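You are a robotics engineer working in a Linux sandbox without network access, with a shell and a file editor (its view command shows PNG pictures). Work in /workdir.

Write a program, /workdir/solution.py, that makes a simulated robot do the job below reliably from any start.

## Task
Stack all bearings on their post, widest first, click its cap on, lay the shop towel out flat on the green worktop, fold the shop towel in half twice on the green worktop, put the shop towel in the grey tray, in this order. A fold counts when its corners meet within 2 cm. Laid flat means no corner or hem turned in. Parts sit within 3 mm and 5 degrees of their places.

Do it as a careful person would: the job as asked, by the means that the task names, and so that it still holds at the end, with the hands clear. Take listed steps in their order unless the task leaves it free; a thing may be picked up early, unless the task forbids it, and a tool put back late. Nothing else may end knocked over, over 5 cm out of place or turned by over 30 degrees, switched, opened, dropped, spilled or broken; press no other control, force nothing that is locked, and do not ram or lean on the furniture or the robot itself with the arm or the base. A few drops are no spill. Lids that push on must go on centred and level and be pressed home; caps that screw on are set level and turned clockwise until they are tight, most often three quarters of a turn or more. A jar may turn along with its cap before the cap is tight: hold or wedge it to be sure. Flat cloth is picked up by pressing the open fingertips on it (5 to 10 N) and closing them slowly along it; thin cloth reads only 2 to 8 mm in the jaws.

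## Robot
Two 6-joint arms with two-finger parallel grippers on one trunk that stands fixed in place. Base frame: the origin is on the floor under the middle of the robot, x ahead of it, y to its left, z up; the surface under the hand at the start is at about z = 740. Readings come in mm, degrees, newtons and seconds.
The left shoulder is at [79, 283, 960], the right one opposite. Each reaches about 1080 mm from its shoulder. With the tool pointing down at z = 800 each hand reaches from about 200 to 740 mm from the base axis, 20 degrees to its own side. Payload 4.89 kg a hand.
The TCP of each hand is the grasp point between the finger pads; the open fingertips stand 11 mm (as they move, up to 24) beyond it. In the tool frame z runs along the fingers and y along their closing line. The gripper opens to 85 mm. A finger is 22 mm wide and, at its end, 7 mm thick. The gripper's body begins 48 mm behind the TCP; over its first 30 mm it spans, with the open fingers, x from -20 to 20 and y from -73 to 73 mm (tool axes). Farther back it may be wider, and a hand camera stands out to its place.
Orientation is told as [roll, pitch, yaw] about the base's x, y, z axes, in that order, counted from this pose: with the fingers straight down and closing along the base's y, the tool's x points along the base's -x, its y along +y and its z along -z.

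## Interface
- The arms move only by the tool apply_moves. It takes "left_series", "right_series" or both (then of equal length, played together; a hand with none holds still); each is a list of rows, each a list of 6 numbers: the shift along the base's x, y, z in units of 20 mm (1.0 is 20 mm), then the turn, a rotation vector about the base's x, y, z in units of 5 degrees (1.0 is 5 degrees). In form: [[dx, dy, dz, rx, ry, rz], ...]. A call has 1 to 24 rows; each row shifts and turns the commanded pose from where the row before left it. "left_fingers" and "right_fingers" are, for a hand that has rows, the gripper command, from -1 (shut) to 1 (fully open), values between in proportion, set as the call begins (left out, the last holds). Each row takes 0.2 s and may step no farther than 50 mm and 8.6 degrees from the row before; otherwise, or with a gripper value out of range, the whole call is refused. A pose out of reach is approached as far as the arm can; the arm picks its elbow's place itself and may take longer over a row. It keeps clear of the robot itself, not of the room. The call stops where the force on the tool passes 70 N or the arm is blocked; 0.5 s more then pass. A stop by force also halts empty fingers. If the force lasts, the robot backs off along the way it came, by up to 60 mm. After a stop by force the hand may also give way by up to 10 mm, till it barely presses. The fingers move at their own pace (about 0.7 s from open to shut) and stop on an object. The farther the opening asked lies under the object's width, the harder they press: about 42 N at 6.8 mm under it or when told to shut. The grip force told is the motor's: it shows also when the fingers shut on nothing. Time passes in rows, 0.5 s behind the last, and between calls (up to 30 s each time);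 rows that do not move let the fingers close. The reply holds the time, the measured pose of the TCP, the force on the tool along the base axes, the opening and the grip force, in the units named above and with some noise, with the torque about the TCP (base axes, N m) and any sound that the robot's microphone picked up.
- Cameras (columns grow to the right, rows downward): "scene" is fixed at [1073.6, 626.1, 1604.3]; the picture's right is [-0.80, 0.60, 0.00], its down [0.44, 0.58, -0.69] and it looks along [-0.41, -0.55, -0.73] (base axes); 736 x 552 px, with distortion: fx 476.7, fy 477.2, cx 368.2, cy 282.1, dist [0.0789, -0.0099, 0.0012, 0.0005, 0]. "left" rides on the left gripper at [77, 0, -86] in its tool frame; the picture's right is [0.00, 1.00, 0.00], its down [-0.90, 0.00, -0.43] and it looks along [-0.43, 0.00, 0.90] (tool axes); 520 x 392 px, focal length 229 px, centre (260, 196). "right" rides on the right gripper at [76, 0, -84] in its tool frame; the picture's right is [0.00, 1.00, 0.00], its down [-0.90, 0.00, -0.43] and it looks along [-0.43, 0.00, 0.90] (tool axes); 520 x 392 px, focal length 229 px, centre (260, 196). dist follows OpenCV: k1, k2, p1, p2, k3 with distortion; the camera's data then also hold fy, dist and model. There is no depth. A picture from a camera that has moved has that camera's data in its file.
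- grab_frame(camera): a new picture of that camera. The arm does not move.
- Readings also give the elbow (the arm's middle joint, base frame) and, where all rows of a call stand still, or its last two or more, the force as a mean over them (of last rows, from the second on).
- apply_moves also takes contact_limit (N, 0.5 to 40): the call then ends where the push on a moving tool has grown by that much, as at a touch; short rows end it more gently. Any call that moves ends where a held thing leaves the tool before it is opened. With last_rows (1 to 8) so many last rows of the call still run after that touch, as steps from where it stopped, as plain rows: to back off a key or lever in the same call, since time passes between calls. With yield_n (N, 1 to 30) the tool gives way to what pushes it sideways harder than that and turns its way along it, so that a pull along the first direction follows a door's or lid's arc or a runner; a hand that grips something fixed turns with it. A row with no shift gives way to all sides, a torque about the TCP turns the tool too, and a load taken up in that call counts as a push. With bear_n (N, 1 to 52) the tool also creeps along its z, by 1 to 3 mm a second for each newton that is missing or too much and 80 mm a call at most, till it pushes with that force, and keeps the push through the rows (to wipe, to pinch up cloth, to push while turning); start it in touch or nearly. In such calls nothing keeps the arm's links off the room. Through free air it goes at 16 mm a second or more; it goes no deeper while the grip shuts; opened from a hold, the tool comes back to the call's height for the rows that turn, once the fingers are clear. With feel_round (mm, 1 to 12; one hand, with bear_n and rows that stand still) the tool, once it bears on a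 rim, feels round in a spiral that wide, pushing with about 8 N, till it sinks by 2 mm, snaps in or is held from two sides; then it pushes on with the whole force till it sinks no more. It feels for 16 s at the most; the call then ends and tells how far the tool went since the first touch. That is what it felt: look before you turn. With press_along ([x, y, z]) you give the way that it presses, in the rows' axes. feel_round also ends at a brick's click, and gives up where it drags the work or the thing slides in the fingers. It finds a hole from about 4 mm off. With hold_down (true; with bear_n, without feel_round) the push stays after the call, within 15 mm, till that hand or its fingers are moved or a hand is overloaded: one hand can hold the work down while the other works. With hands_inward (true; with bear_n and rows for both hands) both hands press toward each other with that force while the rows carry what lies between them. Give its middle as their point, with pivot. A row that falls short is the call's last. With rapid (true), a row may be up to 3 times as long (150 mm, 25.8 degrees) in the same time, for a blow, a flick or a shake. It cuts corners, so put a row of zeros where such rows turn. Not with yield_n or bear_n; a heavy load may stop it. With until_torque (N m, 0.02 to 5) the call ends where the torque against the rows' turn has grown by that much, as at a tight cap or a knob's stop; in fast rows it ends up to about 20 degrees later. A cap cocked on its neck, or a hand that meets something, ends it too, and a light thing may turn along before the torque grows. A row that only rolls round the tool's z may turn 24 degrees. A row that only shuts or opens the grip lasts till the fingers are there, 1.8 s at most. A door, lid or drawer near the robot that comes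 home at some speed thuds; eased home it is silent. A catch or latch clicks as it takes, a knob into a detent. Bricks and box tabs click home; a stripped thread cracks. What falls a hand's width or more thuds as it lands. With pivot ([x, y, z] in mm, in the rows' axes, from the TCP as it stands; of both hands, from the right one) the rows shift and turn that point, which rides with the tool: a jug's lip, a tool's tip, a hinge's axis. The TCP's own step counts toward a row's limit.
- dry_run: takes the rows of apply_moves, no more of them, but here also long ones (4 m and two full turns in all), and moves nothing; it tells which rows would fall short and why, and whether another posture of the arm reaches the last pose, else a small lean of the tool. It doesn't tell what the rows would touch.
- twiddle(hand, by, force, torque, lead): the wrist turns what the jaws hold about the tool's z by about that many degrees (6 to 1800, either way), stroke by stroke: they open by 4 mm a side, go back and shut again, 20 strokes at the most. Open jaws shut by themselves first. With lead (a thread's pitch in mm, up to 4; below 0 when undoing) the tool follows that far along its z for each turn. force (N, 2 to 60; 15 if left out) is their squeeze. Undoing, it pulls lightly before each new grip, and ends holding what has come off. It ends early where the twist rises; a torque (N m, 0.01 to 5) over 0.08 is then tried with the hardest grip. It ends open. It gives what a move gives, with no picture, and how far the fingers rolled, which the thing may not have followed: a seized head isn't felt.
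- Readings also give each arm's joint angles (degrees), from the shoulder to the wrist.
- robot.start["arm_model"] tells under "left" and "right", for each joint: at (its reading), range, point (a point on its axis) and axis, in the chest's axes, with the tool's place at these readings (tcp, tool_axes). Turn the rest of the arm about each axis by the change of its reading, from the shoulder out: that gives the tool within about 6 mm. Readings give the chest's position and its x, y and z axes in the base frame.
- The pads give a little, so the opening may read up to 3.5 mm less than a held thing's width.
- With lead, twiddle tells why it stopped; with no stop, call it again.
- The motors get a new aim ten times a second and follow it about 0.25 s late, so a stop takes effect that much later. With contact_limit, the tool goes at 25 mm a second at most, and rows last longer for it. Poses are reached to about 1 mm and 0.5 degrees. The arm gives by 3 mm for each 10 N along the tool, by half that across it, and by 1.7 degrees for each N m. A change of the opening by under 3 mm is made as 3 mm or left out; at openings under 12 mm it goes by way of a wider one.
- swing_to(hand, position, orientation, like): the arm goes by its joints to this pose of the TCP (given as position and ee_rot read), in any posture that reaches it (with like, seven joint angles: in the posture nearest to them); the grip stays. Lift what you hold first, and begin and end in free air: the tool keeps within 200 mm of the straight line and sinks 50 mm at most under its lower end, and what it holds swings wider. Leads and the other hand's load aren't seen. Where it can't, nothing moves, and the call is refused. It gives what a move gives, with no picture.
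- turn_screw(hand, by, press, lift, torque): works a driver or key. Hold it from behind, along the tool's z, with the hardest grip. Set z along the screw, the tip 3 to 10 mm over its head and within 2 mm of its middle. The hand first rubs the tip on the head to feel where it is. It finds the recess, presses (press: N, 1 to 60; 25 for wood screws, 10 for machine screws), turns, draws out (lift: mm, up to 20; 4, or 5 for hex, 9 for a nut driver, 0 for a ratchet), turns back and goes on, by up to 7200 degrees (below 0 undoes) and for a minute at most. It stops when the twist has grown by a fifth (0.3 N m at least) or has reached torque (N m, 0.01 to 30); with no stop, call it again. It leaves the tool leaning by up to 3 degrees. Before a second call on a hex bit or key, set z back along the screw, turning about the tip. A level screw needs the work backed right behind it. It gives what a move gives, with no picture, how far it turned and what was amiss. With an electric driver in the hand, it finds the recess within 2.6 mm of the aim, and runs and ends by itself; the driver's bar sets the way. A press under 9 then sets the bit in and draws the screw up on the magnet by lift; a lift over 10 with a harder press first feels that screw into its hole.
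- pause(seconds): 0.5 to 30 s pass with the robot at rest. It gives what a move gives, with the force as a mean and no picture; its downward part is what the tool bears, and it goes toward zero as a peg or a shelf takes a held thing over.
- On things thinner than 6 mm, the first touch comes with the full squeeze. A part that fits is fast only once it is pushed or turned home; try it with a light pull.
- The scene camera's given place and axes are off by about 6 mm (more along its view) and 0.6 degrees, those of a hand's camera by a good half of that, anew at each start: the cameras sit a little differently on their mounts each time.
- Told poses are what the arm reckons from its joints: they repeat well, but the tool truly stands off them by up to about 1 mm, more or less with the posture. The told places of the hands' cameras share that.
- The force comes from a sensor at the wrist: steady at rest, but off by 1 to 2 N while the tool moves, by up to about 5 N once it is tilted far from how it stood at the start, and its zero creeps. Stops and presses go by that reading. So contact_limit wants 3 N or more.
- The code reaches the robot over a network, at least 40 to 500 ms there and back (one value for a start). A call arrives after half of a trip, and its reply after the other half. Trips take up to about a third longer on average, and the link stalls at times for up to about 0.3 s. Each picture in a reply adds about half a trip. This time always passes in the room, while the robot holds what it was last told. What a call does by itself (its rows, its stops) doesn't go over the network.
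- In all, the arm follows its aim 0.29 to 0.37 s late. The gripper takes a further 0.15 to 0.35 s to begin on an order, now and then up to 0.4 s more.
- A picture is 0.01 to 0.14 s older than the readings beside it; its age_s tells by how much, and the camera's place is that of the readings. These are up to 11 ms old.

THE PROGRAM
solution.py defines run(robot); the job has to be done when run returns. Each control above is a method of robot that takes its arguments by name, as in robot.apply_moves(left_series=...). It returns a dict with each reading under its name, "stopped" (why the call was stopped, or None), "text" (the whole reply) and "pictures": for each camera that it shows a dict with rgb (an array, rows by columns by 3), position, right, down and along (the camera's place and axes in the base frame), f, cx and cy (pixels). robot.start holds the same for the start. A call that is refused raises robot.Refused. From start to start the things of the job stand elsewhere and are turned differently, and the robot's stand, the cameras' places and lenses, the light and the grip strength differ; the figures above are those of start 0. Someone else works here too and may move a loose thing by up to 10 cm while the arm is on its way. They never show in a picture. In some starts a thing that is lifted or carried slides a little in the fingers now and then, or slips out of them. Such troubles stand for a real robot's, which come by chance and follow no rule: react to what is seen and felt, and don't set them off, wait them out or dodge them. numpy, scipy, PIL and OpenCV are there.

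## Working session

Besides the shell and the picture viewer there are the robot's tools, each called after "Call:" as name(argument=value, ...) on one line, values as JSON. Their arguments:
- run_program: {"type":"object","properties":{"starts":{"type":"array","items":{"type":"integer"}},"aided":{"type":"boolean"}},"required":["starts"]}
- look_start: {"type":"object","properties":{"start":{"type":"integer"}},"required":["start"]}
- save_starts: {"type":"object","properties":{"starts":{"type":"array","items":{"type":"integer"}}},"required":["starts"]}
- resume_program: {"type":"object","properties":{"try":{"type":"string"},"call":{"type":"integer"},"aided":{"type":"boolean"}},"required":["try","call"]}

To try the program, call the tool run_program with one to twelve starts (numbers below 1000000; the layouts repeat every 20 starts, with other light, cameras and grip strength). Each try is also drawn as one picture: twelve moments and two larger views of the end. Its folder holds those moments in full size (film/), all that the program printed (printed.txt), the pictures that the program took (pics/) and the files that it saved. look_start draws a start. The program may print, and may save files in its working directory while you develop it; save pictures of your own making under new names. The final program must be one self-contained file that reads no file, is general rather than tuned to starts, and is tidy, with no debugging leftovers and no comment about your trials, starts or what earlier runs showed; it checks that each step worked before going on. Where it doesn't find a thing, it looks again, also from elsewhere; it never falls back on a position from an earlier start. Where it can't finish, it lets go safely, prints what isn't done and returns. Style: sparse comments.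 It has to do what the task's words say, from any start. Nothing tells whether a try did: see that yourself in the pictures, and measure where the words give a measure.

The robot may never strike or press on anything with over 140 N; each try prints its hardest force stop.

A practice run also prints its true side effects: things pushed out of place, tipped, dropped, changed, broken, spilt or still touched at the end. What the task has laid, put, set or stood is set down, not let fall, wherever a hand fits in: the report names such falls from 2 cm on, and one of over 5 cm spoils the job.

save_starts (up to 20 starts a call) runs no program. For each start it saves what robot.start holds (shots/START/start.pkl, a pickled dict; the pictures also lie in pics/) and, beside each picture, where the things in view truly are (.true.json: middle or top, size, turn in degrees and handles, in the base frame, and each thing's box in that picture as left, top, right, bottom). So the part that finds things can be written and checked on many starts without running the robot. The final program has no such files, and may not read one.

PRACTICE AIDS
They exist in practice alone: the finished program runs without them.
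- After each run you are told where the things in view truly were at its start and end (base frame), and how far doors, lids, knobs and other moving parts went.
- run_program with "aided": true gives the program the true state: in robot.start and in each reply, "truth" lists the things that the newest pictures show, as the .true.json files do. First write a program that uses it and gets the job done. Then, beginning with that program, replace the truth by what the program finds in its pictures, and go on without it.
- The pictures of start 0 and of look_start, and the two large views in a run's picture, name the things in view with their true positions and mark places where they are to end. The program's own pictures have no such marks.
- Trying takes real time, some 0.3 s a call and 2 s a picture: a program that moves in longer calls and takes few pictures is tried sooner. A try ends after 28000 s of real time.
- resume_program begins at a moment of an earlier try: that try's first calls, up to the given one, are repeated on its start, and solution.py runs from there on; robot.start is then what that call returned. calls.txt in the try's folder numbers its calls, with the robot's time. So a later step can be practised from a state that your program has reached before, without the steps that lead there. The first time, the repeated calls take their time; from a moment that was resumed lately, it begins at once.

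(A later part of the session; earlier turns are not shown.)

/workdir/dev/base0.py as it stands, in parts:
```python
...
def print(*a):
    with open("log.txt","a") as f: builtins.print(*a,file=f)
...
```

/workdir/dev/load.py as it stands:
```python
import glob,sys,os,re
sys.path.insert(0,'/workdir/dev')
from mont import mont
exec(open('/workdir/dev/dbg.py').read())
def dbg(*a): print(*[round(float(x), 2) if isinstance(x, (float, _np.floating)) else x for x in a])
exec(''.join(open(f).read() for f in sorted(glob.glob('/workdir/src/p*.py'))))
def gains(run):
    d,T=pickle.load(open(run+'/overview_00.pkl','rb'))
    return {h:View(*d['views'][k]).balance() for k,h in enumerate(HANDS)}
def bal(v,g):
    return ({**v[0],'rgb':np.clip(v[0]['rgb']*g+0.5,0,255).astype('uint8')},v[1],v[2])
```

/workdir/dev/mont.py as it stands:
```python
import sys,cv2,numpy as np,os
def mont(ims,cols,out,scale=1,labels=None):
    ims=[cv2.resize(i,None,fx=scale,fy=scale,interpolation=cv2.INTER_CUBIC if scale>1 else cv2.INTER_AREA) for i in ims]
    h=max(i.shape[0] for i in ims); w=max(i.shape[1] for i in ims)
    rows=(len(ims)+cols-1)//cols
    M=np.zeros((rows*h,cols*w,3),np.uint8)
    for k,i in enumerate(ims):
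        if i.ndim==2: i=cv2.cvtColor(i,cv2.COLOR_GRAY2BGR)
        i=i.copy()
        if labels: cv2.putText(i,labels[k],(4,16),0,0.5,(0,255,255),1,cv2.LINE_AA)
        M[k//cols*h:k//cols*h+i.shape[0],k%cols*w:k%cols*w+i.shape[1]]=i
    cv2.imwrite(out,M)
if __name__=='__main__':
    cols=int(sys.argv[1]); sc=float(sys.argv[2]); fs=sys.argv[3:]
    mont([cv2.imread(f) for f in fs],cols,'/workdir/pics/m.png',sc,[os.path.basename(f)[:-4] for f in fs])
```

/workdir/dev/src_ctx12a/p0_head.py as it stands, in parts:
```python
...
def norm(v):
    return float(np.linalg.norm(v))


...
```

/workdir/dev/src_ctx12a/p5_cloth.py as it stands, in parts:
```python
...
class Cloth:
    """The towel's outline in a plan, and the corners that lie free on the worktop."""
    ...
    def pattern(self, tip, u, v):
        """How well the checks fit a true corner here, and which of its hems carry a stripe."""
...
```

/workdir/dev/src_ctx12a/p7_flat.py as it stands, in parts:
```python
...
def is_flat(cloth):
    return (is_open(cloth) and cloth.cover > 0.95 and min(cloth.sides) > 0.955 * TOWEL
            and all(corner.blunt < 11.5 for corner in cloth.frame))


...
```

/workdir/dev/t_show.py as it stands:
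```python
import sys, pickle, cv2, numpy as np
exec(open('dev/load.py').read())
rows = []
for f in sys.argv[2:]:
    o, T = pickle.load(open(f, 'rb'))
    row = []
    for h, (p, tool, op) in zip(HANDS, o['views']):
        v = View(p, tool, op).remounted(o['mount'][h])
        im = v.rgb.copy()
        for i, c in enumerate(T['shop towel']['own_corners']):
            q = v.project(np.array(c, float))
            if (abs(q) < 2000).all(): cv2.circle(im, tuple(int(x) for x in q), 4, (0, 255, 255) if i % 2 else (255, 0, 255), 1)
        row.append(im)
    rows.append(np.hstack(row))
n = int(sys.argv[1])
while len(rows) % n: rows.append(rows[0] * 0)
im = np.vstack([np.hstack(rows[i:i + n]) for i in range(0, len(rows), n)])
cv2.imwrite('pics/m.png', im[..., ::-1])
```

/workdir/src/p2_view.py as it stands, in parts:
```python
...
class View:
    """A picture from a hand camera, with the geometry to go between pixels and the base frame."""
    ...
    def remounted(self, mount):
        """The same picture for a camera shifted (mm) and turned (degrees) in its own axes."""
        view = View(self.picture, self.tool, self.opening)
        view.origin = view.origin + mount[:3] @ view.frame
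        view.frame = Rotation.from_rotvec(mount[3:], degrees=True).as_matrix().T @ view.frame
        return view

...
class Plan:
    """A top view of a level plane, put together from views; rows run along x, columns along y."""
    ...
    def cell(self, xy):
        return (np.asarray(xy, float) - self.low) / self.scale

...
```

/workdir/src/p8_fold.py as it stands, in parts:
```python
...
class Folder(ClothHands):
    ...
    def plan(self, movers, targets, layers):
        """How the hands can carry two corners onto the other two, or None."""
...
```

```bash
cd /workdir && sed -n 110,315p src/p3_parts.py
```

```text
    half = CAP.height / 2 * normal
    return Item(part=CAP, centre=centre, normal=normal, top=centre + half, foot=centre - half, misfit=misfit)


def held_cap(view, top):
    """The upright cap between the fingers, from the rim of its top near a guess; or None."""
    out = spokes(UP[None], 48)

    def score(guesses):
        rim = np.c_[guesses, np.full(len(guesses), top[2] - 1.2)][:, None] + CAP.width / 2 * out
        step = view.sample(rim - 0.7 * out, view.tones()) - view.sample(rim + 0.7 * out, view.tones())
        return support([np.clip(step[..., 1] - step[..., 2], 0, 0.3)])

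    best, clarity = climb(score, top[:2], (2.5, 2.5), 8)
    dbg("   cap held", best - top[:2], clarity)
    return cap_at(np.r_[best, top[2] - CAP.height / 2], UP) if clarity > 0.12 else None


def closed_end_first(views, cap):
    """The cap with its normal pointing out of the closed end, as told by the end that is seen best."""
    view, way = max(itertools.product(views, (1, -1)), key=lambda c: c[1] * unit(c[0].origin - cap.centre) @ cap.normal)
    end = cap.centre + way * CAP.height / 2 * cap.normal
    light = view.sample(end + np.array([1.5, 3.0, 6.5, 8.0])[:, None, None] * spokes(cap.normal[None]), view.tones())
    light = light[..., :2].mean(-1)
    contrast = np.nanmean(abs(light[:2] - np.nanmedian(light[2:])))
    dbg("   end contrast", contrast, way, way * unit(view.origin - cap.centre) @ cap.normal)
    return cap_at(cap.centre, cap.normal * (-way if contrast > 0.09 else way), cap.misfit)


def fit_post(views, place, spread=1.5):
    """Where the post's blue foot stands near a guess of the middle of its top, and how clearly its rim shows."""
    out = spokes(UP[None], 64)

    def score(guesses):
        rim = np.c_[guesses, np.full(len(guesses), place[2] - 0.5)][:, None] + POST.width / 2 * out
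        steps = []
        for view in views:
            points = rim - (POST.foot - 1) * UP * (((view.origin - rim) * out).sum(-1, keepdims=True) > 0)
            half = 1.0 * norm(place - view.origin) / view.focal[0]
            step = view.sample(points + half * out, view.tones()) - view.sample(points - half * out, view.tones())
            steps.append(np.clip(step[..., 0] - step[..., 2], 0, None))
        return support(steps)

    best, clarity = climb(score, place[:2], (spread, spread), 8)
    return np.r_[best, place[2]], clarity


def blue_disc(plan):
    """The middle of the patch that looks most like the post's foot."""
    red, yellow, _ = chroma(plan.rgb)
    blue = (red + yellow < -0.015) & (yellow < 0.01) & plan.seen
    reach = int(62 / plan.scale)
    radius = plan.scale * np.hypot(*np.ogrid[-reach:reach + 1, -reach:reach + 1])
    kernel = 1.0 * ((radius > 24) & (radius < POST.width / 2)) - 0.5 * ((radius > 44) & (radius < 62))
    heat = fftconvolve(blue * 1.0, kernel, "same")
    return plan.place(np.unravel_index(heat.argmax(), heat.shape))


def box_support(views, box, guesses, reach=6):
    """How well a box stands out from the green for guesses [x, y, yaw]; where the towel adjoins, it does not count."""
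    along = np.linspace(-0.45, 0.45, 20)[:, None]
    normals = np.repeat([(1, 0), (0, 1), (-1, 0), (0, -1)], 20, 0)
    outline = (normals / 2 + np.tile(along, (4, 1)) * normals[:, ::-1]) * box.sides
    turn = np.exp(1j * np.radians(guesses[:, 2:]))
    points, out = (guesses[:, :2] @ (1, 1j))[:, None] + turn * (outline @ (1, 1j)), turn * (normals @ (1, 1j))
    points = np.dstack([points.real, points.imag, np.full(points.shape, TOP)])
    out = np.dstack([out.real, out.imag, 0 * out.real])
    steps = []
    for view in views:
        edge = points + box.height * UP * (((view.origin - points) * out).sum(-1, keepdims=True) < 0)
        beyond, within = (view.sample(edge + way * reach * out, view.tones()) for way in (1, -1))
        step = np.clip((beyond - within) @ (-1.0, 1.2, -0.2), -0.1, 0.24)
        red = [tones[..., 0] - tones[..., 1] > 0.25 for tones in (beyond, within)]
        steps.append(np.where(red[0], np.nan, step * ~red[1]))
    return support(steps)


def fit_box(views, box, guesses):
    """The place of a box of known size, near the best of the guesses."""
    best = guesses[box_support(views, box, guesses, 16).argmax()]
    for reach in (12, 5, 2):
        best = climb(lambda boxes: box_support(views, box, boxes, reach), best, (reach, reach, reach / 3), 6)[0]
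    first = direction(best[2])
    return Item(centre=best[:2], axes=np.array([first, perp(first)]), sides=box.sides, yaw=best[2],
                score=box_support(views, box, best[None])[0])


def outside(box, xy):
    """How far places lie outside a rectangle; below zero within it."""
    beyond = abs((np.asarray(xy)[..., :2] - box.centre) @ box.axes.T) - box.sides / 2
    return np.linalg.norm(np.maximum(beyond, 0), axis=-1) + np.minimum(beyond.max(-1), 0)


def overview(rig, shift=0.0):
    """Views of the whole worktop from both hands."""
    views = []
    for left, right, pitch in (((500, 330), (500, -130), 18), ((720, 170), (720, -330), -6), ((480, 60), (500, -560), 18)):
        stands = {"left": pose(left, 1100, 0, pitch), "right": pose(right, 1100, 0, pitch)}
        rig.travel({hand: shifted(p, -abs(shift), shift, -abs(shift)) for hand, p in stands.items()}, WIDE_OPEN)
        for hand in HANDS:
            rig.calibrate(hand)
            views.append(rig.look(hand))
    dbg_views("overview", views, mount=rig.mount)
    return views


class Bench:
    """Where the worktop and the fixed things on it are, from an overview."""

    def __init__(self, views):
        area = (120, -1000), (1150, 700), TOP, 2.0
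        self.plan = plan = Plan(views, *area)
        bare = largest(morph(np.any([greens(Plan([view], *area).rgb) for view in views], 0), cv2.MORPH_OPEN, 5))
        if bare.sum() < 4e4:
            raise Unfinished("the green worktop is not in sight")
        cells = np.argwhere(bare)
        rows, columns = bare[bare.sum(1) > 100], bare[:, bare.sum(0) > 100]
        near = plan.place((np.percentile(columns.argmax(0), 25), np.percentile(rows.argmax(1), 25)))
        far = plan.place((cells[:, 0].max(), rows.shape[1] - np.percentile(rows[:, ::-1].argmax(1), 25)))
        self.front = near[0]
        self.worktop = Item(centre=(near + far) / 2, axes=np.eye(2), sides=far - near)
        self.places = plan.place(np.moveaxis(np.indices(bare.shape), 0, -1))
        covered = ~bare & morph(plan.seen, cv2.MORPH_ERODE, 7) & (outside(self.worktop, self.places) < -6)
        red, yellow, _ = chroma(plan.rgb, 2)
        warmth = red + yellow - np.median((red + yellow)[bare])
        towel = morph((red > 0.1) & (yellow < 0.5 * red), cv2.MORPH_OPEN, 3)
        towel = morph(largest(morph(towel, cv2.MORPH_CLOSE, 11)), cv2.MORPH_DILATE, 25)
        self.board = fit_box(views, BOARD, self.guesses(covered & ~towel & (warmth > 0.085) & (yellow > 0.05)))
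        self.tray = fit_box(views, TRAY, self.guesses(covered & (abs(warmth - 0.03) < 0.05)))
        other = covered & ~towel & (outside(self.board, self.places) > 45) & (outside(self.tray, self.places) > 15)
        self.room = 2.0 * ndimage.distance_transform_edt(~morph(other, cv2.MORPH_OPEN, 9))
        self.post = None
        self.find_post(views)

    def guesses(self, mask):
        mask = ndimage.binary_fill_holes(largest(morph(mask, cv2.MORPH_OPEN, 5)))
        if mask.sum() < 4000:
            raise Unfinished("the board or the tray is not in sight")
        steps = range(-120, 121, 20)
        return np.r_[rectangle(self.places[mask]).centre, 0] + list(itertools.product(steps, steps, range(0, 180, 9)))

    def floor(self, xy):
        return DECK if outside(self.board, xy) < 0 else TOP + TRAY.floor * (outside(self.tray, xy) < 0)

    def find_tray(self, views):
        """Notes the tray's new place and gives True, if the views show that it was moved."""
        known = np.r_[self.tray.centre, self.tray.yaw]
        steps = range(-112, 113, 16)
        near, far = (fit_box(views, TRAY, known + np.array(list(offsets)))
                     for offsets in ([(0, 0, 0)], itertools.product(steps, steps, range(-42, 43, 7))))
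        found = max(near, far, key=lambda fit: fit.score)
        moved = found.score > max(0.12, box_support(views, TRAY, known[None])[0] + 0.05)
        dbg("   tray", known, box_support(views, TRAY, known[None])[0] * 100, near.centre, near.score * 100, far.centre, far.score * 100, moved)
        if moved:
            self.tray = found
        return moved

    def find_post(self, views):
        """Notes the middle of the top of the post's foot, if the views show it."""
        guess = blue_disc(Plan(views, self.board.centre - 270, self.board.centre + 270, DECK + POST.foot, 1.5))
        post, clarity = fit_post(views, np.r_[guess, self.floor(guess) + POST.foot], 3.0)
        dbg("   post", post, clarity)
        if clarity > 0.12:
            self.post = post
        elif self.post is None:
            raise Unfinished("the post is not in sight")
        return clarity > 0.12

    def gap(self, p, opening, loose=(), post=True):
        """How far a hand at this pose keeps off the things on the worktop; loose ones are (place, radius, top)."""
        pads = [(x, way * (opening / 2 + 3.5), tip_reach(opening) - back, 4)
                for way in (1, -1) for x in (-7, 0, 7) for back in (4, 16, 30)]
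        shape = np.vstack([pads, HAND_BALLS[1:]])
        middles = p[:3] + shape[:, :3] @ axes(p).T
        xy = middles[:, :2]
        if post:
            loose = [*loose, *((self.post, radius, self.post[2] + top) for radius, top in POST.outline)]
        things = [(outside(self.board, xy), DECK), (abs(outside(self.tray, xy) + 3) - 3, RIM),
                  (self.plan.values(self.room, xy) + 0.5, TOP + 60),
                  *((np.linalg.norm(xy - place[:2], axis=1) - radius, top) for place, radius, top in loose)]
        return min((np.hypot(np.maximum(aside, 0), np.maximum(middles[:, 2] - top, 0)) - shape[:, 3]).min()
                   for aside, top in things)

    def clear(self, p, opening):
        return self.gap(p, opening) > 0.5

    def clearance(self, xy):
        """How far places on the worktop lie from the things on it and from its edge."""
        return np.min([outside(self.board, xy), outside(self.tray, xy), -outside(self.worktop, xy),
                       self.plan.values(self.room, xy)], 0)

    def place_for(self, x, outline):
        """A place for an outline between board and tray, as far toward the robot's middle as a margin allows."""
        edges = np.vstack([np.linspace(a, b, 20) for a, b in zip(outline, np.roll(outline, 1, 0))])
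        places = [np.array([x, y]) for y in np.arange(self.tray.centre[1] + 170, self.board.centre[1] - 140)]
        return max(places, key=lambda place: min(self.clearance(place + edges).min(), 40) - 0.02 * abs(place[1]))


def find_bench(rig):
    """Looks the worktop over, from other places if need be."""
    for shift in (0, 50):
        try:
            return Bench(overview(rig, shift))
        except Unfinished:
            continue
    return Bench(overview(rig, -70))
```

```bash
cd /workdir && cat > dev/surv.py <<'E'
exec(open('/workdir/dev/load.py').read())
def load_survey(f):
    o, T = pickle.load(open(f, 'rb'))
    views = []
    for p, tool, op in o['views']:
        h = 'right' if abs(tool[1] - o['spot'][1]) < 1e9 else 'left'
        views.append((p, tool, op))
    # the camera is told by its offset in the tool frame; fall back on the nearer arm
    out = []
    for k, (p, tool, op) in enumerate(views):
        h = 'left' if (tool[1] > o['spot'][1] + 60) else 'right'
        out.append(View(p, tool, op).remounted(o['mount'][h]))
    x, y = o['spot']
    return Cloth(Plan(out, (o['front'] - 20, y - 330), (x + 380, y + 330), o['z'])), T['shop towel'], out, o
E
cat > dev/t_hem.py <<'E'
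import sys
exec(open('/workdir/dev/surv.py').read())
res = []
for f in sorted(sum((glob.glob(f'runs/{r}_start*/survey_*.pkl') for r in sys.argv[1:]), [])):
    o, T = pickle.load(open(f, 'rb'))
    if T['shop towel']['lies_open'] < 0.88: continue
    c, t, views, o = load_survey(f)
    if not c.found or not c.whole: continue
    res.append((f, c, t))
    C = np.array(t['own_corners'], float)
    idx = [int(np.linalg.norm(C[:, :2] - k.tip, axis=1).argmin()) for k in c.frame]
    lined = [c.pattern(k.tip, *k.hems) for k in c.frame]
    print(f[5:-4], t['lies_open'], t['top_z'], 'cover %.2f' % c.cover, np.round(c.sides), np.array([k.blunt for k in c.frame]).round(), 'z', C[idx, 2] - 741, 'idx', idx, [(round(m, 2), l) for m, l in lined], 'FLAT' if is_flat(c) else '')
for f, c, t in res: c.plan.rgb = c.plan.rgb.astype(np.float32)
pickle.dump(res, open('/tmp/open_surveys.pkl', 'wb'))
E
time python dev/t_hem.py 035 032 2>&1 | cut -c1-230
```

```text
032_start40/survey_02 0.92 769.0 cover 0.89 [395. 365. 391. 360.] [1. 4. 0. 0.] z [ 0.  6.  2. 27.] idx [1, 2, 3, 0] [(0.88, (0, 1)), (0.82, (0, 0)), (0.4, (0, 0)), (0.35, (0, 1))] 
032_start40/survey_03 0.99 753.0 cover 0.97 [400. 391. 390. 395.] [ 8.  4.  5. 11.] z [ 0.  0.  1. 12.] idx [0, 3, 2, 1] [(0.87, (1, 1)), (0.82, (1, 0)), (0.74, (0, 0)), (0.88, (0, 1))] FLAT
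032_start40/survey_04 0.99 753.0 cover 0.98 [400. 394. 392. 397.] [9. 4. 5. 6.] z [ 0.  0.  0. 12.] idx [0, 3, 2, 1] [(0.88, (1, 1)), (0.84, (1, 0)), (0.86, (0, 0)), (0.86, (0, 1))] FLAT
032_start41/survey_03 0.99 758.0 cover 0.98 [401. 393. 398. 394.] [ 4. 10.  5. 15.] z [ 0. 17.  6. 17.] idx [2, 3, 0, 1] [(0.77, (0, 0)), (0.81, (0, 1)), (0.87, (1, 1)), (0.84, (1, 0))] 
032_start41/survey_04 0.99 758.0 cover 0.98 [401. 394. 399. 396.] [ 5. 10.  7.  4.] z [ 0. 17.  3. 15.] idx [2, 3, 0, 1] [(0.83, (0, 0)), (0.81, (0, 1)), (0.87, (1, 1)), (0.84, (1, 0))] FLAT
032_start42/survey_03 1.0 776.0 cover 0.98 [387. 396. 396. 396.] [0. 4. 6. 6.] z [ 0. 35.  2.  0.] idx [2, 1, 0, 3] [(0.85, (0, 0)), (0.71, (0, 1)), (0.9, (1, 1)), (0.89, (1, 0))] FLAT
032_start42/survey_04 1.0 776.0 cover 0.98 [386. 397. 395. 397.] [1. 5. 7. 5.] z [ 0. 35.  0.  0.] idx [2, 1, 0, 3] [(0.83, (0, 0)), (0.69, (0, 0)), (0.91, (1, 1)), (0.9, (1, 0))] FLAT
032_start42/survey_05 1.0 752.0 cover 0.97 [393. 392. 394. 395.] [0. 2. 6. 5.] z [ 0. 11.  0.  0.] idx [2, 1, 0, 3] [(0.84, (0, 0)), (0.83, (0, 1)), (0.9, (1, 1)), (0.9, (1, 0))] FLAT
032_start43/survey_03 0.97 761.0 cover 0.97 [395. 390. 397. 394.] [ 5.  2.  8. 12.] z [ 1. 11. 20. 20.] idx [0, 1, 2, 3] [(0.9, (1, 1)), (0.81, (1, 1)), (0.58, (0, 1)), (0.87, (0, 1))] 
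032_start43/survey_04 0.98 759.0 cover 0.97 [392. 392. 399. 394.] [4. 2. 3. 6.] z [ 1.  0. 11. 18.] idx [0, 1, 2, 3] [(0.88, (1, 1)), (0.86, (1, 0)), (0.75, (0, 0)), (0.84, (0, 1))] FLAT
032_start44/survey_01 0.96 763.0 cover 0.95 [391. 399. 363. 390.] [ 2.  1. 15. 11.] z [0. 7. 0. 3.] idx [1, 0, 3, 2] [(0.84, (1, 0)), (0.87, (1, 1)), (0.87, (0, 1)), (0.28, (0, 0))] 
032_start44/survey_02 0.99 753.0 cover 0.98 [396. 394. 398. 394.] [ 3.  3. 24.  7.] z [ 0.  4. 12.  0.] idx [1, 2, 3, 0] [(0.83, (0, 1)), (0.75, (0, 0)), (0.72, (1, 0)), (0.82, (1, 1))] 
032_start44/survey_03 0.99 759.0 cover 0.98 [396. 394. 397. 393.] [3. 3. 7. 6.] z [ 0.  4. 18.  0.] idx [1, 2, 3, 0] [(0.84, (0, 1)), (0.75, (0, 0)), (0.81, (1, 0)), (0.78, (1, 1))] FLAT
032_start46/survey_02 0.99 755.0 cover 0.98 [397. 397. 393. 387.] [ 3.  2. 15.  1.] z [ 0.  0. 14. 13.] idx [1, 2, 3, 0] [(0.87, (0, 1)), (0.83, (0, 0)), (0.68, (1, 0)), (0.65, (0, 1))] 
032_start46/survey_03 0.99 757.0 cover 0.98 [397. 399. 395. 392.] [2. 2. 6. 3.] z [ 0.  0. 16.  1.] idx [1, 2, 3, 0] [(0.86, (0, 1)), (0.82, (0, 0)), (0.77, (1, 0)), (0.78, (0, 1))] FLAT
032_start47/survey_02 1.0 756.0 cover 0.98 [394. 400. 398. 395.] [ 3.  3. 19.  6.] z [ 0.  0. 14. 15.] idx [1, 2, 3, 0] [(0.85, (0, 1)), (0.84, (0, 0)), (0.76, (1, 0)), (0.83, (1, 1))] 
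032_start47/survey_03 1.0 752.0 cover 0.98 [395. 399. 399. 396.] [2. 2. 5. 4.] z [ 0.  0.  8. 11.] idx [1, 2, 3, 0] [(0.87, (0, 1)), (0.84, (0, 0)), (0.85, (1, 0)), (0.88, (1, 1))] FLAT
032_start50/survey_02 0.97 771.0 cover 0.97 [399. 378. 397. 395.] [3. 1. 7. 2.] z [ 0.  9. 11.  0.] idx [1, 2, 3, 0] [(0.89, (0, 1)), (0.83, (0, 1)), (0.34, (0, 0)), (0.89, (1, 1))] 
032_start50/survey_03 0.97 773.0 cover 0.98 [400. 390. 398. 393.] [ 2.  1. 13.  2.] z [ 0. 10.  4.  0.] idx [1, 2, 3, 0] [(0.9, (0, 1)), (0.8, (0, 1)), (0.81, (1, 0)), (0.89, (1, 1))] 
032_start50/survey_04 0.99 757.0 cover 0.97 [399. 399. 393. 397.] [12.  3. 15.  5.] z [ 0.  1. 16.  5.] idx [3, 2, 1, 0] [(0.85, (0, 1)), (0.86, (0, 0)), (0.74, (1, 0)), (0.9, (1, 1))] 
032_start50/survey_05 0.99 757.0 cover 0.97 [399. 399. 394. 398.] [9. 2. 5. 5.] z [ 0.  1. 16.  2.] idx [3, 2, 1, 0] [(0.87, (0, 1)), (0.85, (0, 0)), (0.83, (1, 0)), (0.9, (1, 1))] FLAT
032_start50/survey_06 0.99 757.0 cover 0.97 [398. 395. 395. 397.] [16.  6.  6.  5.] z [ 1.  5. 16.  2.] idx [3, 2, 1, 0] [(0.81, (0, 1)), (0.8, (0, 0)), (0.84, (1, 0)), (0.89, (1, 1))] 
032_start51/survey_02 0.98 761.0 cover 0.97 [398. 394. 394. 397.] [ 3.  7. 23.  3.] z [ 0. 20. 11. 13.] idx [1, 2, 3, 0] [(0.89, (0, 1)), (0.72, (0, 1)), (0.75, (1, 0)), (0.91, (1, 1))] 
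032_start51/survey_03 0.98 761.0 cover 0.98 [398. 396. 396. 397.] [1. 8. 7. 3.] z [ 0. 20. 19.  8.] idx [1, 2, 3, 0] [(0.9, (0, 1)), (0.7, (0, 1)), (0.84, (1, 0)), (0.91, (1, 1))] FLAT
032_start51/survey_04 0.98 762.0 cover 0.97 [397. 394. 396. 394.] [ 1.  8. 16.  6.] z [ 0. 19. 21. 10.] idx [1, 2, 3, 0] [(0.89, (0, 1)), (0.7, (0, 1)), (0.83, (1, 0)), (0.9, (1, 1))] 
032_start52/survey_04 0.93 769.0 cover 0.92 [397. 395. 380. 348.] [6. 8. 3. 8.] z [27.  4.  2. 23.] idx [0, 3, 2, 1] [(0.77, (1, 0)), (0.88, (1, 0)), (0.8, (0, 0)), (0.27, (1, 0))] 
032_start52/survey_05 0.99 755.0 cover 0.96 [395. 400. 390. 396.] [ 2. 38.  6. 16.] z [ 0.  0. 14. 12.] idx [0, 1, 2, 3] [(0.87, (1, 1)), (0.61, (1, 0)), (0.53, (0, 0)), (0.74, (0, 1))] 
032_start52/survey_06 0.9 763.0 cover 0.90 [353. 371. 399. 395.] [ 2.  4.  9. 17.] z [ 0.  0.  6. 12.] idx [0, 1, 2, 3] [(0.86, (1, 1)), (0.48, (0, 1)), (0.59, (0, 0)), (0.71, (0, 1))] 
032_start54/survey_02 0.98 752.0 cover 0.97 [393. 395. 397. 392.] [ 2.  2.  8. 16.] z [0. 0. 0. 8.] idx [2, 1, 0, 3] [(0.85, (0, 0)), (0.86, (0, 1)), (0.86, (1, 1)), (0.68, (1, 0))] 
032_start54/survey_03 1.0 751.0 cover 0.99 [396. 397. 401. 399.] [ 3.  3.  5. 14.] z [0. 0. 0. 8.] idx [2, 1, 0, 3] [(0.83, (0, 0)), (0.88, (0, 1)), (0.9, (1, 1)), (0.82, (1, 0))] 
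032_start54/survey_04 0.99 753.0 cover 0.97 [396. 397. 393. 395.] [14.  3. 21.  4.] z [ 4.  6. 12.  9.] idx [3, 0, 1, 2] [(0.75, (1, 0)), (0.85, (1, 1)), (0.79, (0, 1)), (0.83, (0, 0))] 
032_start54/survey_05 1.0 759.0 cover 0.98 [400. 397. 393. 395.] [7. 4. 5. 4.] z [ 4.  6. 18.  8.] idx [3, 0, 1, 2] [(0.77, (1, 0)), (0.88, (1, 1)), (0.85, (0, 1)), (0.82, (0, 0))] FLAT
032_start58/survey_02 0.99 764.0 cover 0.98 [395. 395. 394. 396.] [ 2.  2. 10.  8.] z [ 0.  0. 11. 23.] idx [1, 2, 3, 0] [(0.9, (0, 1)), (0.77, (0, 0)), (0.87, (1, 0)), (0.92, (1, 1))] FLAT
032_start58/survey_03 0.99 753.0 cover 0.98 [394. 394. 393. 396.] [3. 1. 4. 3.] z [ 0.  0. 12.  5.] idx [1, 2, 3, 0] [(0.89, (0, 1)), (0.8, (0, 0)), (0.86, (1, 0)), (0.89, (1, 1))] FLAT
032_start58/survey_04 0.98 753.0 cover 0.96 [395. 383. 390. 393.] [1. 2. 5. 4.] z [ 0.  0. 12.  6.] idx [1, 2, 3, 0] [(0.85, (0, 1)), (0.79, (0, 0)), (0.87, (1, 0)), (0.88, (1, 1))] FLAT
032_start58/survey_05 0.99 766.0 cover 0.98 [404. 390. 402. 396.] [ 5. 10. 10. 12.] z [ 0. 19.  9. 15.] idx [0, 3, 2, 1] [(0.9, (1, 1)), (0.62, (1, 1)), (0.28, (0, 1)), (0.79, (0, 1))] 
032_start58/survey_06 0.99 766.0 cover 0.98 [404. 394. 399. 397.] [ 5. 11.  6.  5.] z [ 0. 19.  7. 13.] idx [0, 3, 2, 1] [(0.9, (1, 1)), (0.56, (1, 1)), (0.56, (0, 0)), (0.83, (0, 1))] FLAT
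032_start58/survey_07 0.99 758.0 cover 0.96 [404. 376. 393. 399.] [5. 9. 4. 5.] z [ 0.  6.  8. 13.] idx [0, 3, 2, 1] [(0.88, (1, 1)), (0.76, (1, 1)), (0.7, (0, 0)), (0.85, (0, 1))] 
032_start58/survey_08 1.0 759.0 cover 0.98 [402. 398. 396. 397.] [ 8. 12.  4.  6.] z [ 0. 11. 18.  0.] idx [2, 3, 0, 1] [(0.7, (0, 0)), (0.41, (0, 1)), (0.88, (1, 1)), (0.79, (1, 0))] 
032_start58/survey_09 1.0 750.0 cover 0.98 [402. 399. 396. 398.] [8. 9. 4. 6.] z [0. 9. 6. 0.] idx [2, 3, 0, 1] [(0.75, (0, 0)), (0.44, (0, 1)), (0.88, (1, 1)), (0.83, (1, 0))] FLAT
032_start58/survey_10 0.99 751.0 cover 0.98 [398. 396. 394. 396.] [ 7.  6. 10. 12.] z [0. 9. 9. 0.] idx [2, 3, 0, 1] [(0.76, (0, 0)), (0.71, (0, 1)), (0.84, (1, 1)), (0.89, (1, 0))] 
035_start60/survey_03 0.98 751.0 cover 0.98 [398. 394. 395. 392.] [ 7.  4.  5. 13.] z [0. 0. 0. 8.] idx [2, 1, 0, 3] [(0.88, (0, 0)), (0.88, (0, 1)), (0.86, (1, 1)), (0.73, (0, 0))] 
035_start60/survey_04 0.98 750.0 cover 0.98 [401. 394. 396. 397.] [ 7.  4.  5. 11.] z [0. 0. 0. 0.] idx [2, 1, 0, 3] [(0.88, (0, 0)), (0.88, (0, 1)), (0.86, (1, 1)), (0.87, (1, 0))] FLAT
035_start61/survey_04 0.97 759.0 cover 0.97 [399. 396. 397. 383.] [ 4. 14.  4. 25.] z [8. 0. 0. 0.] idx [0, 3, 2, 1] [(0.92, (1, 1)), (0.79, (1, 0)), (0.87, (0, 0)), (0.38, (1, 1))] 
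035_start61/survey_05 0.99 755.0 cover 0.98 [402. 395. 400. 396.] [ 6.  7.  4. 18.] z [8. 0. 0. 0.] idx [0, 3, 2, 1] [(0.73, (1, 1)), (0.88, (1, 0)), (0.86, (0, 0)), (0.82, (0, 1))] 
035_start61/survey_06 0.98 760.0 cover 0.97 [396. 393. 388. 398.] [ 6. 15.  2. 23.] z [ 0. 19. 11. 18.] idx [0, 1, 2, 3] [(0.93, (1, 1)), (0.75, (1, 0)), (0.33, (0, 0)), (0.87, (0, 1))] 
035_start61/survey_07 0.99 761.0 cover 0.98 [401. 399. 393. 397.] [ 6. 18.  3.  6.] z [ 0. 20. 10.  9.] idx [0, 1, 2, 3] [(0.91, (1, 1)), (0.78, (1, 0)), (0.85, (0, 0)), (0.88, (0, 1))] 
035_start62/survey_02 1.0 759.0 cover 0.98 [392. 396. 399. 396.] [ 2.  0. 15.  7.] z [ 0. 12. 11. 14.] idx [1, 2, 3, 0] [(0.91, (0, 1)), (0.8, (0, 0)), (0.81, (1, 0)), (0.89, (1, 1))] 
035_start62/survey_03 1.0 759.0 cover 0.98 [392. 397. 399. 396.] [2. 0. 8. 6.] z [ 0. 12. 13.  4.] idx [1, 2, 3, 0] [(0.91, (0, 1)), (0.79, (0, 0)), (0.87, (1, 0)), (0.86, (1, 1))] FLAT
035_start62/survey_04 0.97 754.0 cover 0.98 [400. 390. 398. 396.] [2. 6. 8. 6.] z [ 0.  6. 13.  4.] idx [1, 2, 3, 0] [(0.91, (0, 1)), (0.81, (0, 0)), (0.87, (1, 0)), (0.87, (1, 1))] FLAT
035_start64/survey_01 0.96 763.0 cover 0.94 [390. 397. 371. 377.] [ 2.  2. 16.  9.] z [ 0.  6.  0. 11.] idx [1, 0, 3, 2] [(0.86, (1, 0)), (0.83, (1, 1)), (0.88, (0, 1)), (0.09, (1, 1))] 
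035_start64/survey_02 0.97 761.0 cover 0.95 [386. 392. 377. 384.] [ 2.  2.  8. 10.] z [ 0.  6.  0. 13.] idx [1, 0, 3, 2] [(0.82, (1, 0)), (0.82, (1, 1)), (0.87, (0, 1)), (0.14, (1, 1))] 
035_start64/survey_03 0.97 765.0 cover 0.95 [400. 395. 388. 375.] [ 2.  6. 20.  3.] z [ 0. 24. 14.  0.] idx [1, 2, 3, 0] [(0.88, (0, 1)), (0.83, (0, 0)), (0.72, (1, 0)), (0.55, (1, 0))] 
035_start64/survey_04 0.97 765.0 cover 0.96 [400. 395. 387. 377.] [2. 6. 2. 2.] z [ 0. 24. 20.  0.] idx [1, 2, 3, 0] [(0.89, (0, 1)), (0.83, (0, 0)), (0.81, (1, 0)), (0.62, (1, 0))] 
035_start64/survey_05 0.96 758.0 cover 0.94 [402. 375. 380. 394.] [10. 20.  0. 15.] z [ 5.  1.  6. 17.] idx [0, 3, 2, 1] [(0.76, (1, 1)), (0.84, (1, 0)), (0.11, (0, 0)), (0.77, (0, 1))] 
035_start64/survey_06 0.96 755.0 cover 0.95 [402. 377. 380. 394.] [ 9. 21.  0.  4.] z [ 5.  2.  1. 14.] idx [0, 3, 2, 1] [(0.8, (1, 1)), (0.85, (1, 0)), (0.21, (0, 0)), (0.81, (0, 1))] 
035_start64/survey_07 0.92 767.0 cover 0.90 [392. 366. 396. 366.] [ 3. 18.  3.  6.] z [ 5. 13. 15. 26.] idx [2, 3, 0, 1] [(0.63, (0, 0)), (0.76, (0, 0)), (0.58, (0, 1)), (0.38, (0, 0))] 
035_start65/survey_02 0.99 759.0 cover 0.98 [407. 392. 396. 396.] [ 2. 12. 21.  5.] z [ 0.  1. 12. 10.] idx [1, 2, 3, 0] [(0.89, (0, 1)), (0.54, (0, 1)), (0.67, (1, 0)), (0.89, (1, 1))] 
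035_start65/survey_03 0.95 761.0 cover 0.95 [386. 386. 396. 394.] [ 3.  0. 10.  4.] z [ 0. 13. 20.  6.] idx [1, 2, 3, 0] [(0.88, (0, 1)), (0.17, (0, 0)), (0.78, (1, 0)), (0.88, (1, 1))] 
035_start65/survey_04 0.99 751.0 cover 0.98 [397. 402. 395. 396.] [ 6.  3. 12.  5.] z [ 0.  0. 10.  0.] idx [3, 2, 1, 0] [(0.84, (0, 1)), (0.84, (0, 0)), (0.85, (1, 0)), (0.86, (1, 1))] 
035_start65/survey_05 0.99 751.0 cover 0.98 [397. 400. 395. 396.] [6. 3. 6. 5.] z [ 0.  0. 10.  0.] idx [3, 2, 1, 0] [(0.84, (0, 1)), (0.85, (0, 0)), (0.87, (1, 0)), (0.86, (1, 1))] FLAT
035_start66/survey_02 0.98 755.0 cover 0.98 [398. 398. 397. 394.] [ 4.  2. 16.  5.] z [ 0.  0. 14.  4.] idx [1, 2, 3, 0] [(0.88, (0, 1)), (0.85, (0, 0)), (0.82, (1, 0)), (0.81, (1, 1))] 
035_start66/survey_03 0.98 754.0 cover 0.98 [398. 397. 398. 394.] [4. 2. 6. 7.] z [ 0.  0. 13.  1.] idx [1, 2, 3, 0] [(0.87, (0, 1)), (0.85, (0, 0)), (0.85, (1, 0)), (0.84, (1, 1))] FLAT
035_start68/survey_02 0.98 757.0 cover 0.97 [396. 391. 394. 394.] [ 2.  2. 12.  6.] z [ 3. 11. 12. 16.] idx [1, 2, 3, 0] [(0.82, (0, 1)), (0.83, (0, 0)), (0.76, (1, 0)), (0.85, (1, 1))] 
035_start68/survey_03 0.98 754.0 cover 0.97 [397. 391. 395. 395.] [3. 2. 6. 3.] z [ 3. 11. 13.  9.] idx [1, 2, 3, 0] [(0.8, (0, 1)), (0.83, (0, 0)), (0.78, (1, 0)), (0.85, (1, 1))] FLAT
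035_start69/survey_04 0.96 770.0 cover 0.95 [396. 385. 364. 345.] [1. 3. 7. 3.] z [ 6.  0. 15. 29.] idx [0, 3, 2, 1] [(0.87, (1, 1)), (0.89, (1, 0)), (0.25, (0, 0)), (0.06, (0, 1))] 
035_start69/survey_05 0.93 769.0 cover 0.93 [357. 395. 376. 372.] [ 0.  6. 14. 10.] z [ 8.  0. 12. 21.] idx [1, 2, 3, 0] [(0.38, (0, 0)), (0.8, (0, 0)), (0.89, (1, 0)), (0.04, (0, 1))] 
035_start70/survey_05 0.98 752.0 cover 0.98 [395. 396. 395. 387.] [3. 4. 2. 4.] z [ 8.  8.  0. 11.] idx [1, 0, 3, 2] [(0.84, (1, 0)), (0.89, (1, 1)), (0.79, (0, 1)), (0.63, (0, 0))] FLAT
035_start70/survey_06 0.98 751.0 cover 0.98 [395. 396. 395. 388.] [4. 2. 2. 3.] z [8. 8. 0. 9.] idx [1, 0, 3, 2] [(0.86, (1, 0)), (0.88, (1, 1)), (0.8, (0, 1)), (0.63, (0, 0))] FLAT
035_start73/survey_03 0.98 750.0 cover 0.96 [390. 394. 393. 389.] [6. 0. 2. 6.] z [2. 0. 2. 0.] idx [3, 2, 1, 0] [(0.86, (0, 1)), (0.82, (0, 0)), (0.78, (1, 0)), (0.73, (0, 1))] FLAT
035_start73/survey_04 0.98 750.0 cover 0.96 [390. 395. 393. 390.] [6. 1. 3. 5.] z [2. 0. 2. 0.] idx [3, 2, 1, 0] [(0.87, (0, 1)), (0.84, (0, 0)), (0.77, (1, 0)), (0.72, (0, 1))] FLAT
035_start74/survey_02 0.98 751.0 cover 0.96 [391. 396. 392. 392.] [ 1.  2.  7. 17.] z [8. 0. 0. 0.] idx [2, 1, 0, 3] [(0.77, (0, 0)), (0.84, (0, 1)), (0.79, (1, 1)), (0.6, (0, 0))] 
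035_start74/survey_03 0.99 749.0 cover 0.96 [392. 395. 391. 394.] [ 0.  3.  5. 11.] z [8. 0. 0. 0.] idx [2, 1, 0, 3] [(0.82, (0, 0)), (0.84, (0, 1)), (0.69, (1, 1)), (0.69, (1, 0))] FLAT
035_start74/survey_04 0.99 753.0 cover 0.96 [392. 395. 389. 396.] [ 1.  2.  9. 18.] z [8. 0. 0. 0.] idx [2, 1, 0, 3] [(0.83, (0, 0)), (0.83, (0, 1)), (0.77, (1, 1)), (0.8, (1, 0))] 
real	0m17.641s
user	0m14.888s
sys	0m2.999s
```

```bash
cd /workdir && cat > dev/t_open2.py <<'E'
import sys
exec(open('/workdir/dev/surv.py').read())
ims, labs = [], []
for a in sys.argv[1:]:
    r, s, n = a.split('_')
    c, t, views, o = load_survey(f'runs/{r}_start{s}/survey_{int(n):02d}.pkl')
    m = c.box.centre
    P = Plan(views, m - 235, m + 235, o['z'], 1.0)
    im = np.clip(P.rgb * 1.15, 0, 255).astype('uint8').copy()
    C = lambda p: tuple(int(round(x)) for x in P.cell(p[:2])[::-1])
    for i, q in enumerate(t['own_corners']): cv2.circle(im, C(q), 5, (0, 255, 255) if i % 2 else (255, 0, 255), 1)
    ims.append(im[::-1, ::-1, ::-1]); labs.append(a + ' ' + str([int(q[2] - 741) for q in t['own_corners']]))
mont(ims, 4, 'pics/m.png', 1, labs)
E
python dev/t_open2.py 035_64_2 035_64_4 035_64_6 035_69_4 035_69_5 035_65_3 032_58_7 032_50_2 035_61_5 035_61_7 032_42_3 032_41_4
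```

```text
(no output)
```

View /workdir/pics/m.png

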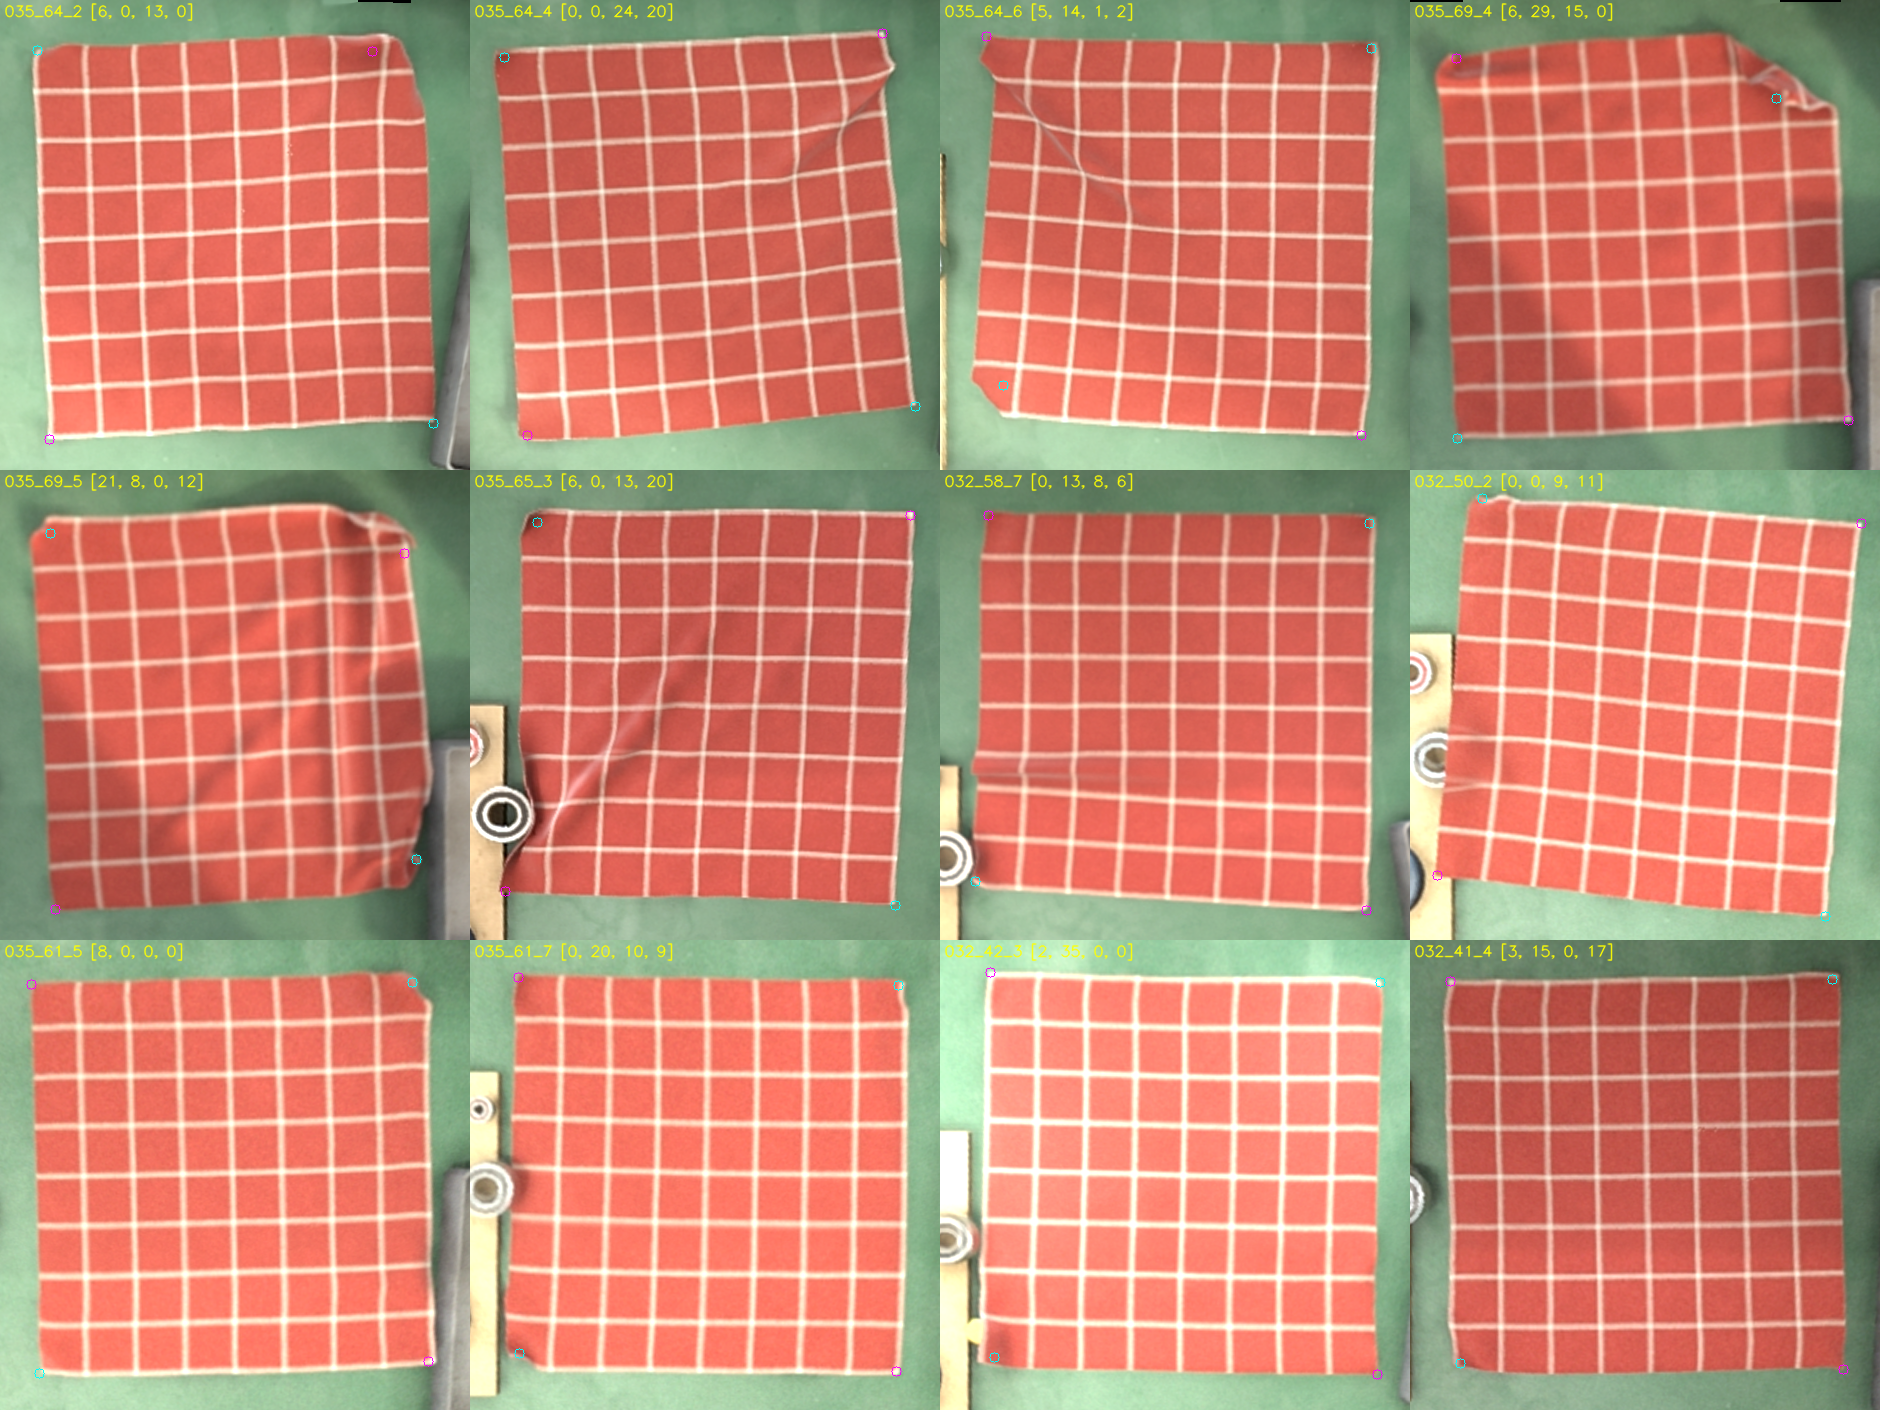

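```bash
cd /workdir && python dev/t_show.py 2 runs/035_start{65,68,73,74}/landed_0{0,1}.pkl; grep -h "^slide" runs/035_start*/log.txt runs/032_start*/log.txt | cut -c1-120 | head -50; cat dev/layouts.py | head -30
```

```text
slide [ 528.5 -159.8] [ 648.5 -159.8] [625. -53.] 87.8 11.47
slide [628.3 -79.4] [625.  -88.9] [625.  -88.9] -0.7 53.68
slide [527.9 -87.3] [ 707.9 -102.3] [625.  -12.9] 86.52 26.37
slide [527.   -7.3] [527.  -22.3] [ 548.9 -180.1] -97.37 8.72
slide [ 528.2 -113.6] [ 528.2 -113.6] [625.  -13.9] 89.3 6.95
slide [514.3 -23.8] [514.3 -23.8] [ 571.3 -260.1] -117.91 12.16
slide [ 513.3 -213.1] [ 513.3 -213.1] [ 625.  -114.7] 91.36 7.45
slide [ 517.5 -113.4] [ 517.5 -128.4] [ 534.7 -351.5] -106.87 11.94
slide [ 541.6 -135. ] [ 601.6 -165. ] [625.  -65.9] 91.3 14.28
slide [521.5 -70.4] [ 521.5 -190.4] [ 447.2 -224.1] -117.21 111.97
slide [ 522.  -151.8] [ 702.  -166.8] [625.  -66.2] 88.17 15.37
slide [519.4 -65.8] [ 846.9 -293.3] [ 846.9 -293.3] 173.36 19.94
slide [ 522.5 -237.7] [ 582.5 -207.7] [ 625.  -115.5] 90.0 8.43
slide [ 522.7 -133.5] [ 773.4 -352.9] [ 773.4 -352.9] -178.74 16.66
slide [ 541.6 -193.5] [ 601.6 -163.5] [625.  -63.6] 87.78 8.49
slide [523.8 -76.9] [ 673.8 -196.9] [ 874.7 -356.6] 172.9 22.44
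slide [ 728.9 -151.3] [ 728.9 -166.3] [625.  -50.3] 90.5 8.54
slide [ 715.  -203.1] [ 715.  -218.1] [ 625.  -114.2] 91.16 7.62
slide [625.5 -77.6] [625.5 -92.6] [625.  -90.1] 0.96 61.58
slide [ 531.1 -100.9] [ 741.1 -100.9] [625.  -16.1] 91.74 22.14
slide [ 656.8 -240.8] [ 716.8 -255.8] [ 625.  -235.5] 6.21 79.74
slide [ 719.8 -103.6] [ 719.8 -103.6] [625.  -15.5] 92.01 6.47
slide [ 715.3 -213.8] [ 715.3 -213.8] [ 625.  -114.1] 88.21 6.72
slide [721.1 -56.1] [721.1 -56.1] [625.    0.1] 91.09 5.56
slide [ 723.9 -145.9] [ 723.9 -160.9] [625.  -66.9] 86.6 7.57
slide [542.8 -81.2] [692.8 -96.2] [625.  -15.8] 91.36 40.65
slide [ 723.2 -163.5] [ 723.2 -163.5] [625.  -65.1] 88.39 6.95
slide [ 634.4 -130.7] [ 625.  -138.4] [ 625.  -138.4] 0.6 53.73
slide [ 642.5 -129. ] [ 625.  -138.4] [ 625.  -138.4] 1.13 48.72
slide [ 540.9 -137.2] [ 660.9 -152.2] [625.  -65.4] 91.16 28.87
import json,glob,numpy as np,cv2,pickle
L={}
for s in range(20):
    T={}
    for f in glob.glob(f'/workdir/shots/{s}/**/*.true.json',recursive=True):
        d=json.load(open(f))
        for t in (d['things'] if isinstance(d,dict) else d): T[t['name']]=t
    for f in glob.glob(f'/workdir/runs/*_start{s}/overview_00.pkl'):
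        for k,t in pickle.load(open(f,'rb'))[1].items(): T.setdefault(k,t)
    if 'grey tray' not in T: print('no tray',s); continue
    if 'green worktop' not in T:
        W=np.array(T['bearing post']['centre'][:2])+(274,-350) if 'bearing post' in T else np.array(T['bearing board']['centre'][:2])+(189,-390); T['green worktop']={'top':list(W)+[740]}
    L[s]=T
if __name__=='__main__':
    ims=[]
    for s,T in L.items():
        W=np.array(T['green worktop']['top'][:2]); tr=T['grey tray']; tc=np.array(tr.get('top',tr.get('centre')))[:2]; ty=(tr['yaw']+45)%90-45
        h=135.5*(abs(np.cos(np.radians(ty)))+abs(np.sin(np.radians(ty))))
        sh=T.get('blue t-shirt',{}).get('centre'); tw=T['shop towel']['centre']
        print(s,'W',W,'front',W[0]-400,'tray',tc,round(ty),'gap',round(W[1]+285-tc[1]-h),'mid',round((W[1]+285+tc[1]+h)/2),'board x',W[0]-349,W[0]-29,'shirt',sh,'towel',tw)
        im=np.full((500,650,3),255,np.uint8); P=lambda p:(int((650-p[1])/2.6),int(500-p[0]/2.4))
        P=lambda p:(int((550-p[1])/2.2),int(500-p[0]/2.2))
        def box(c,sx,sy,a,col):
            u=np.array([np.cos(np.radians(a)),np.sin(np.radians(a))]); v=np.array([-u[1],u[0]])
            cv2.polylines(im,[np.array([P(c+i*sx/2*u+j*sy/2*v) for i,j in ((1,1),(1,-1),(-1,-1),(-1,1))])],True,col,2)
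        box(W,800,1240,0,(0,160,0)); box(W+(-189,390),320,210,0,(0,140,200)); box(tc,271,271,ty,(90,90,90)); cv2.circle(im,P(W+(-274,350)),18,(200,0,0),2)
        if sh: cv2.circle(im,P(sh),52,(255,150,0),2)
        cv2.circle(im,P(tw),50,(0,0,255),1)
        for b in ((60,420),(60,-420)): cv2.circle(im,P(b),int(927/2.2),(200,200,200),1)
        box(np.array([622,(W[1]+285+tc[1]+h)/2]),400,400,0,(0,0,255)); ims.append(im)
```

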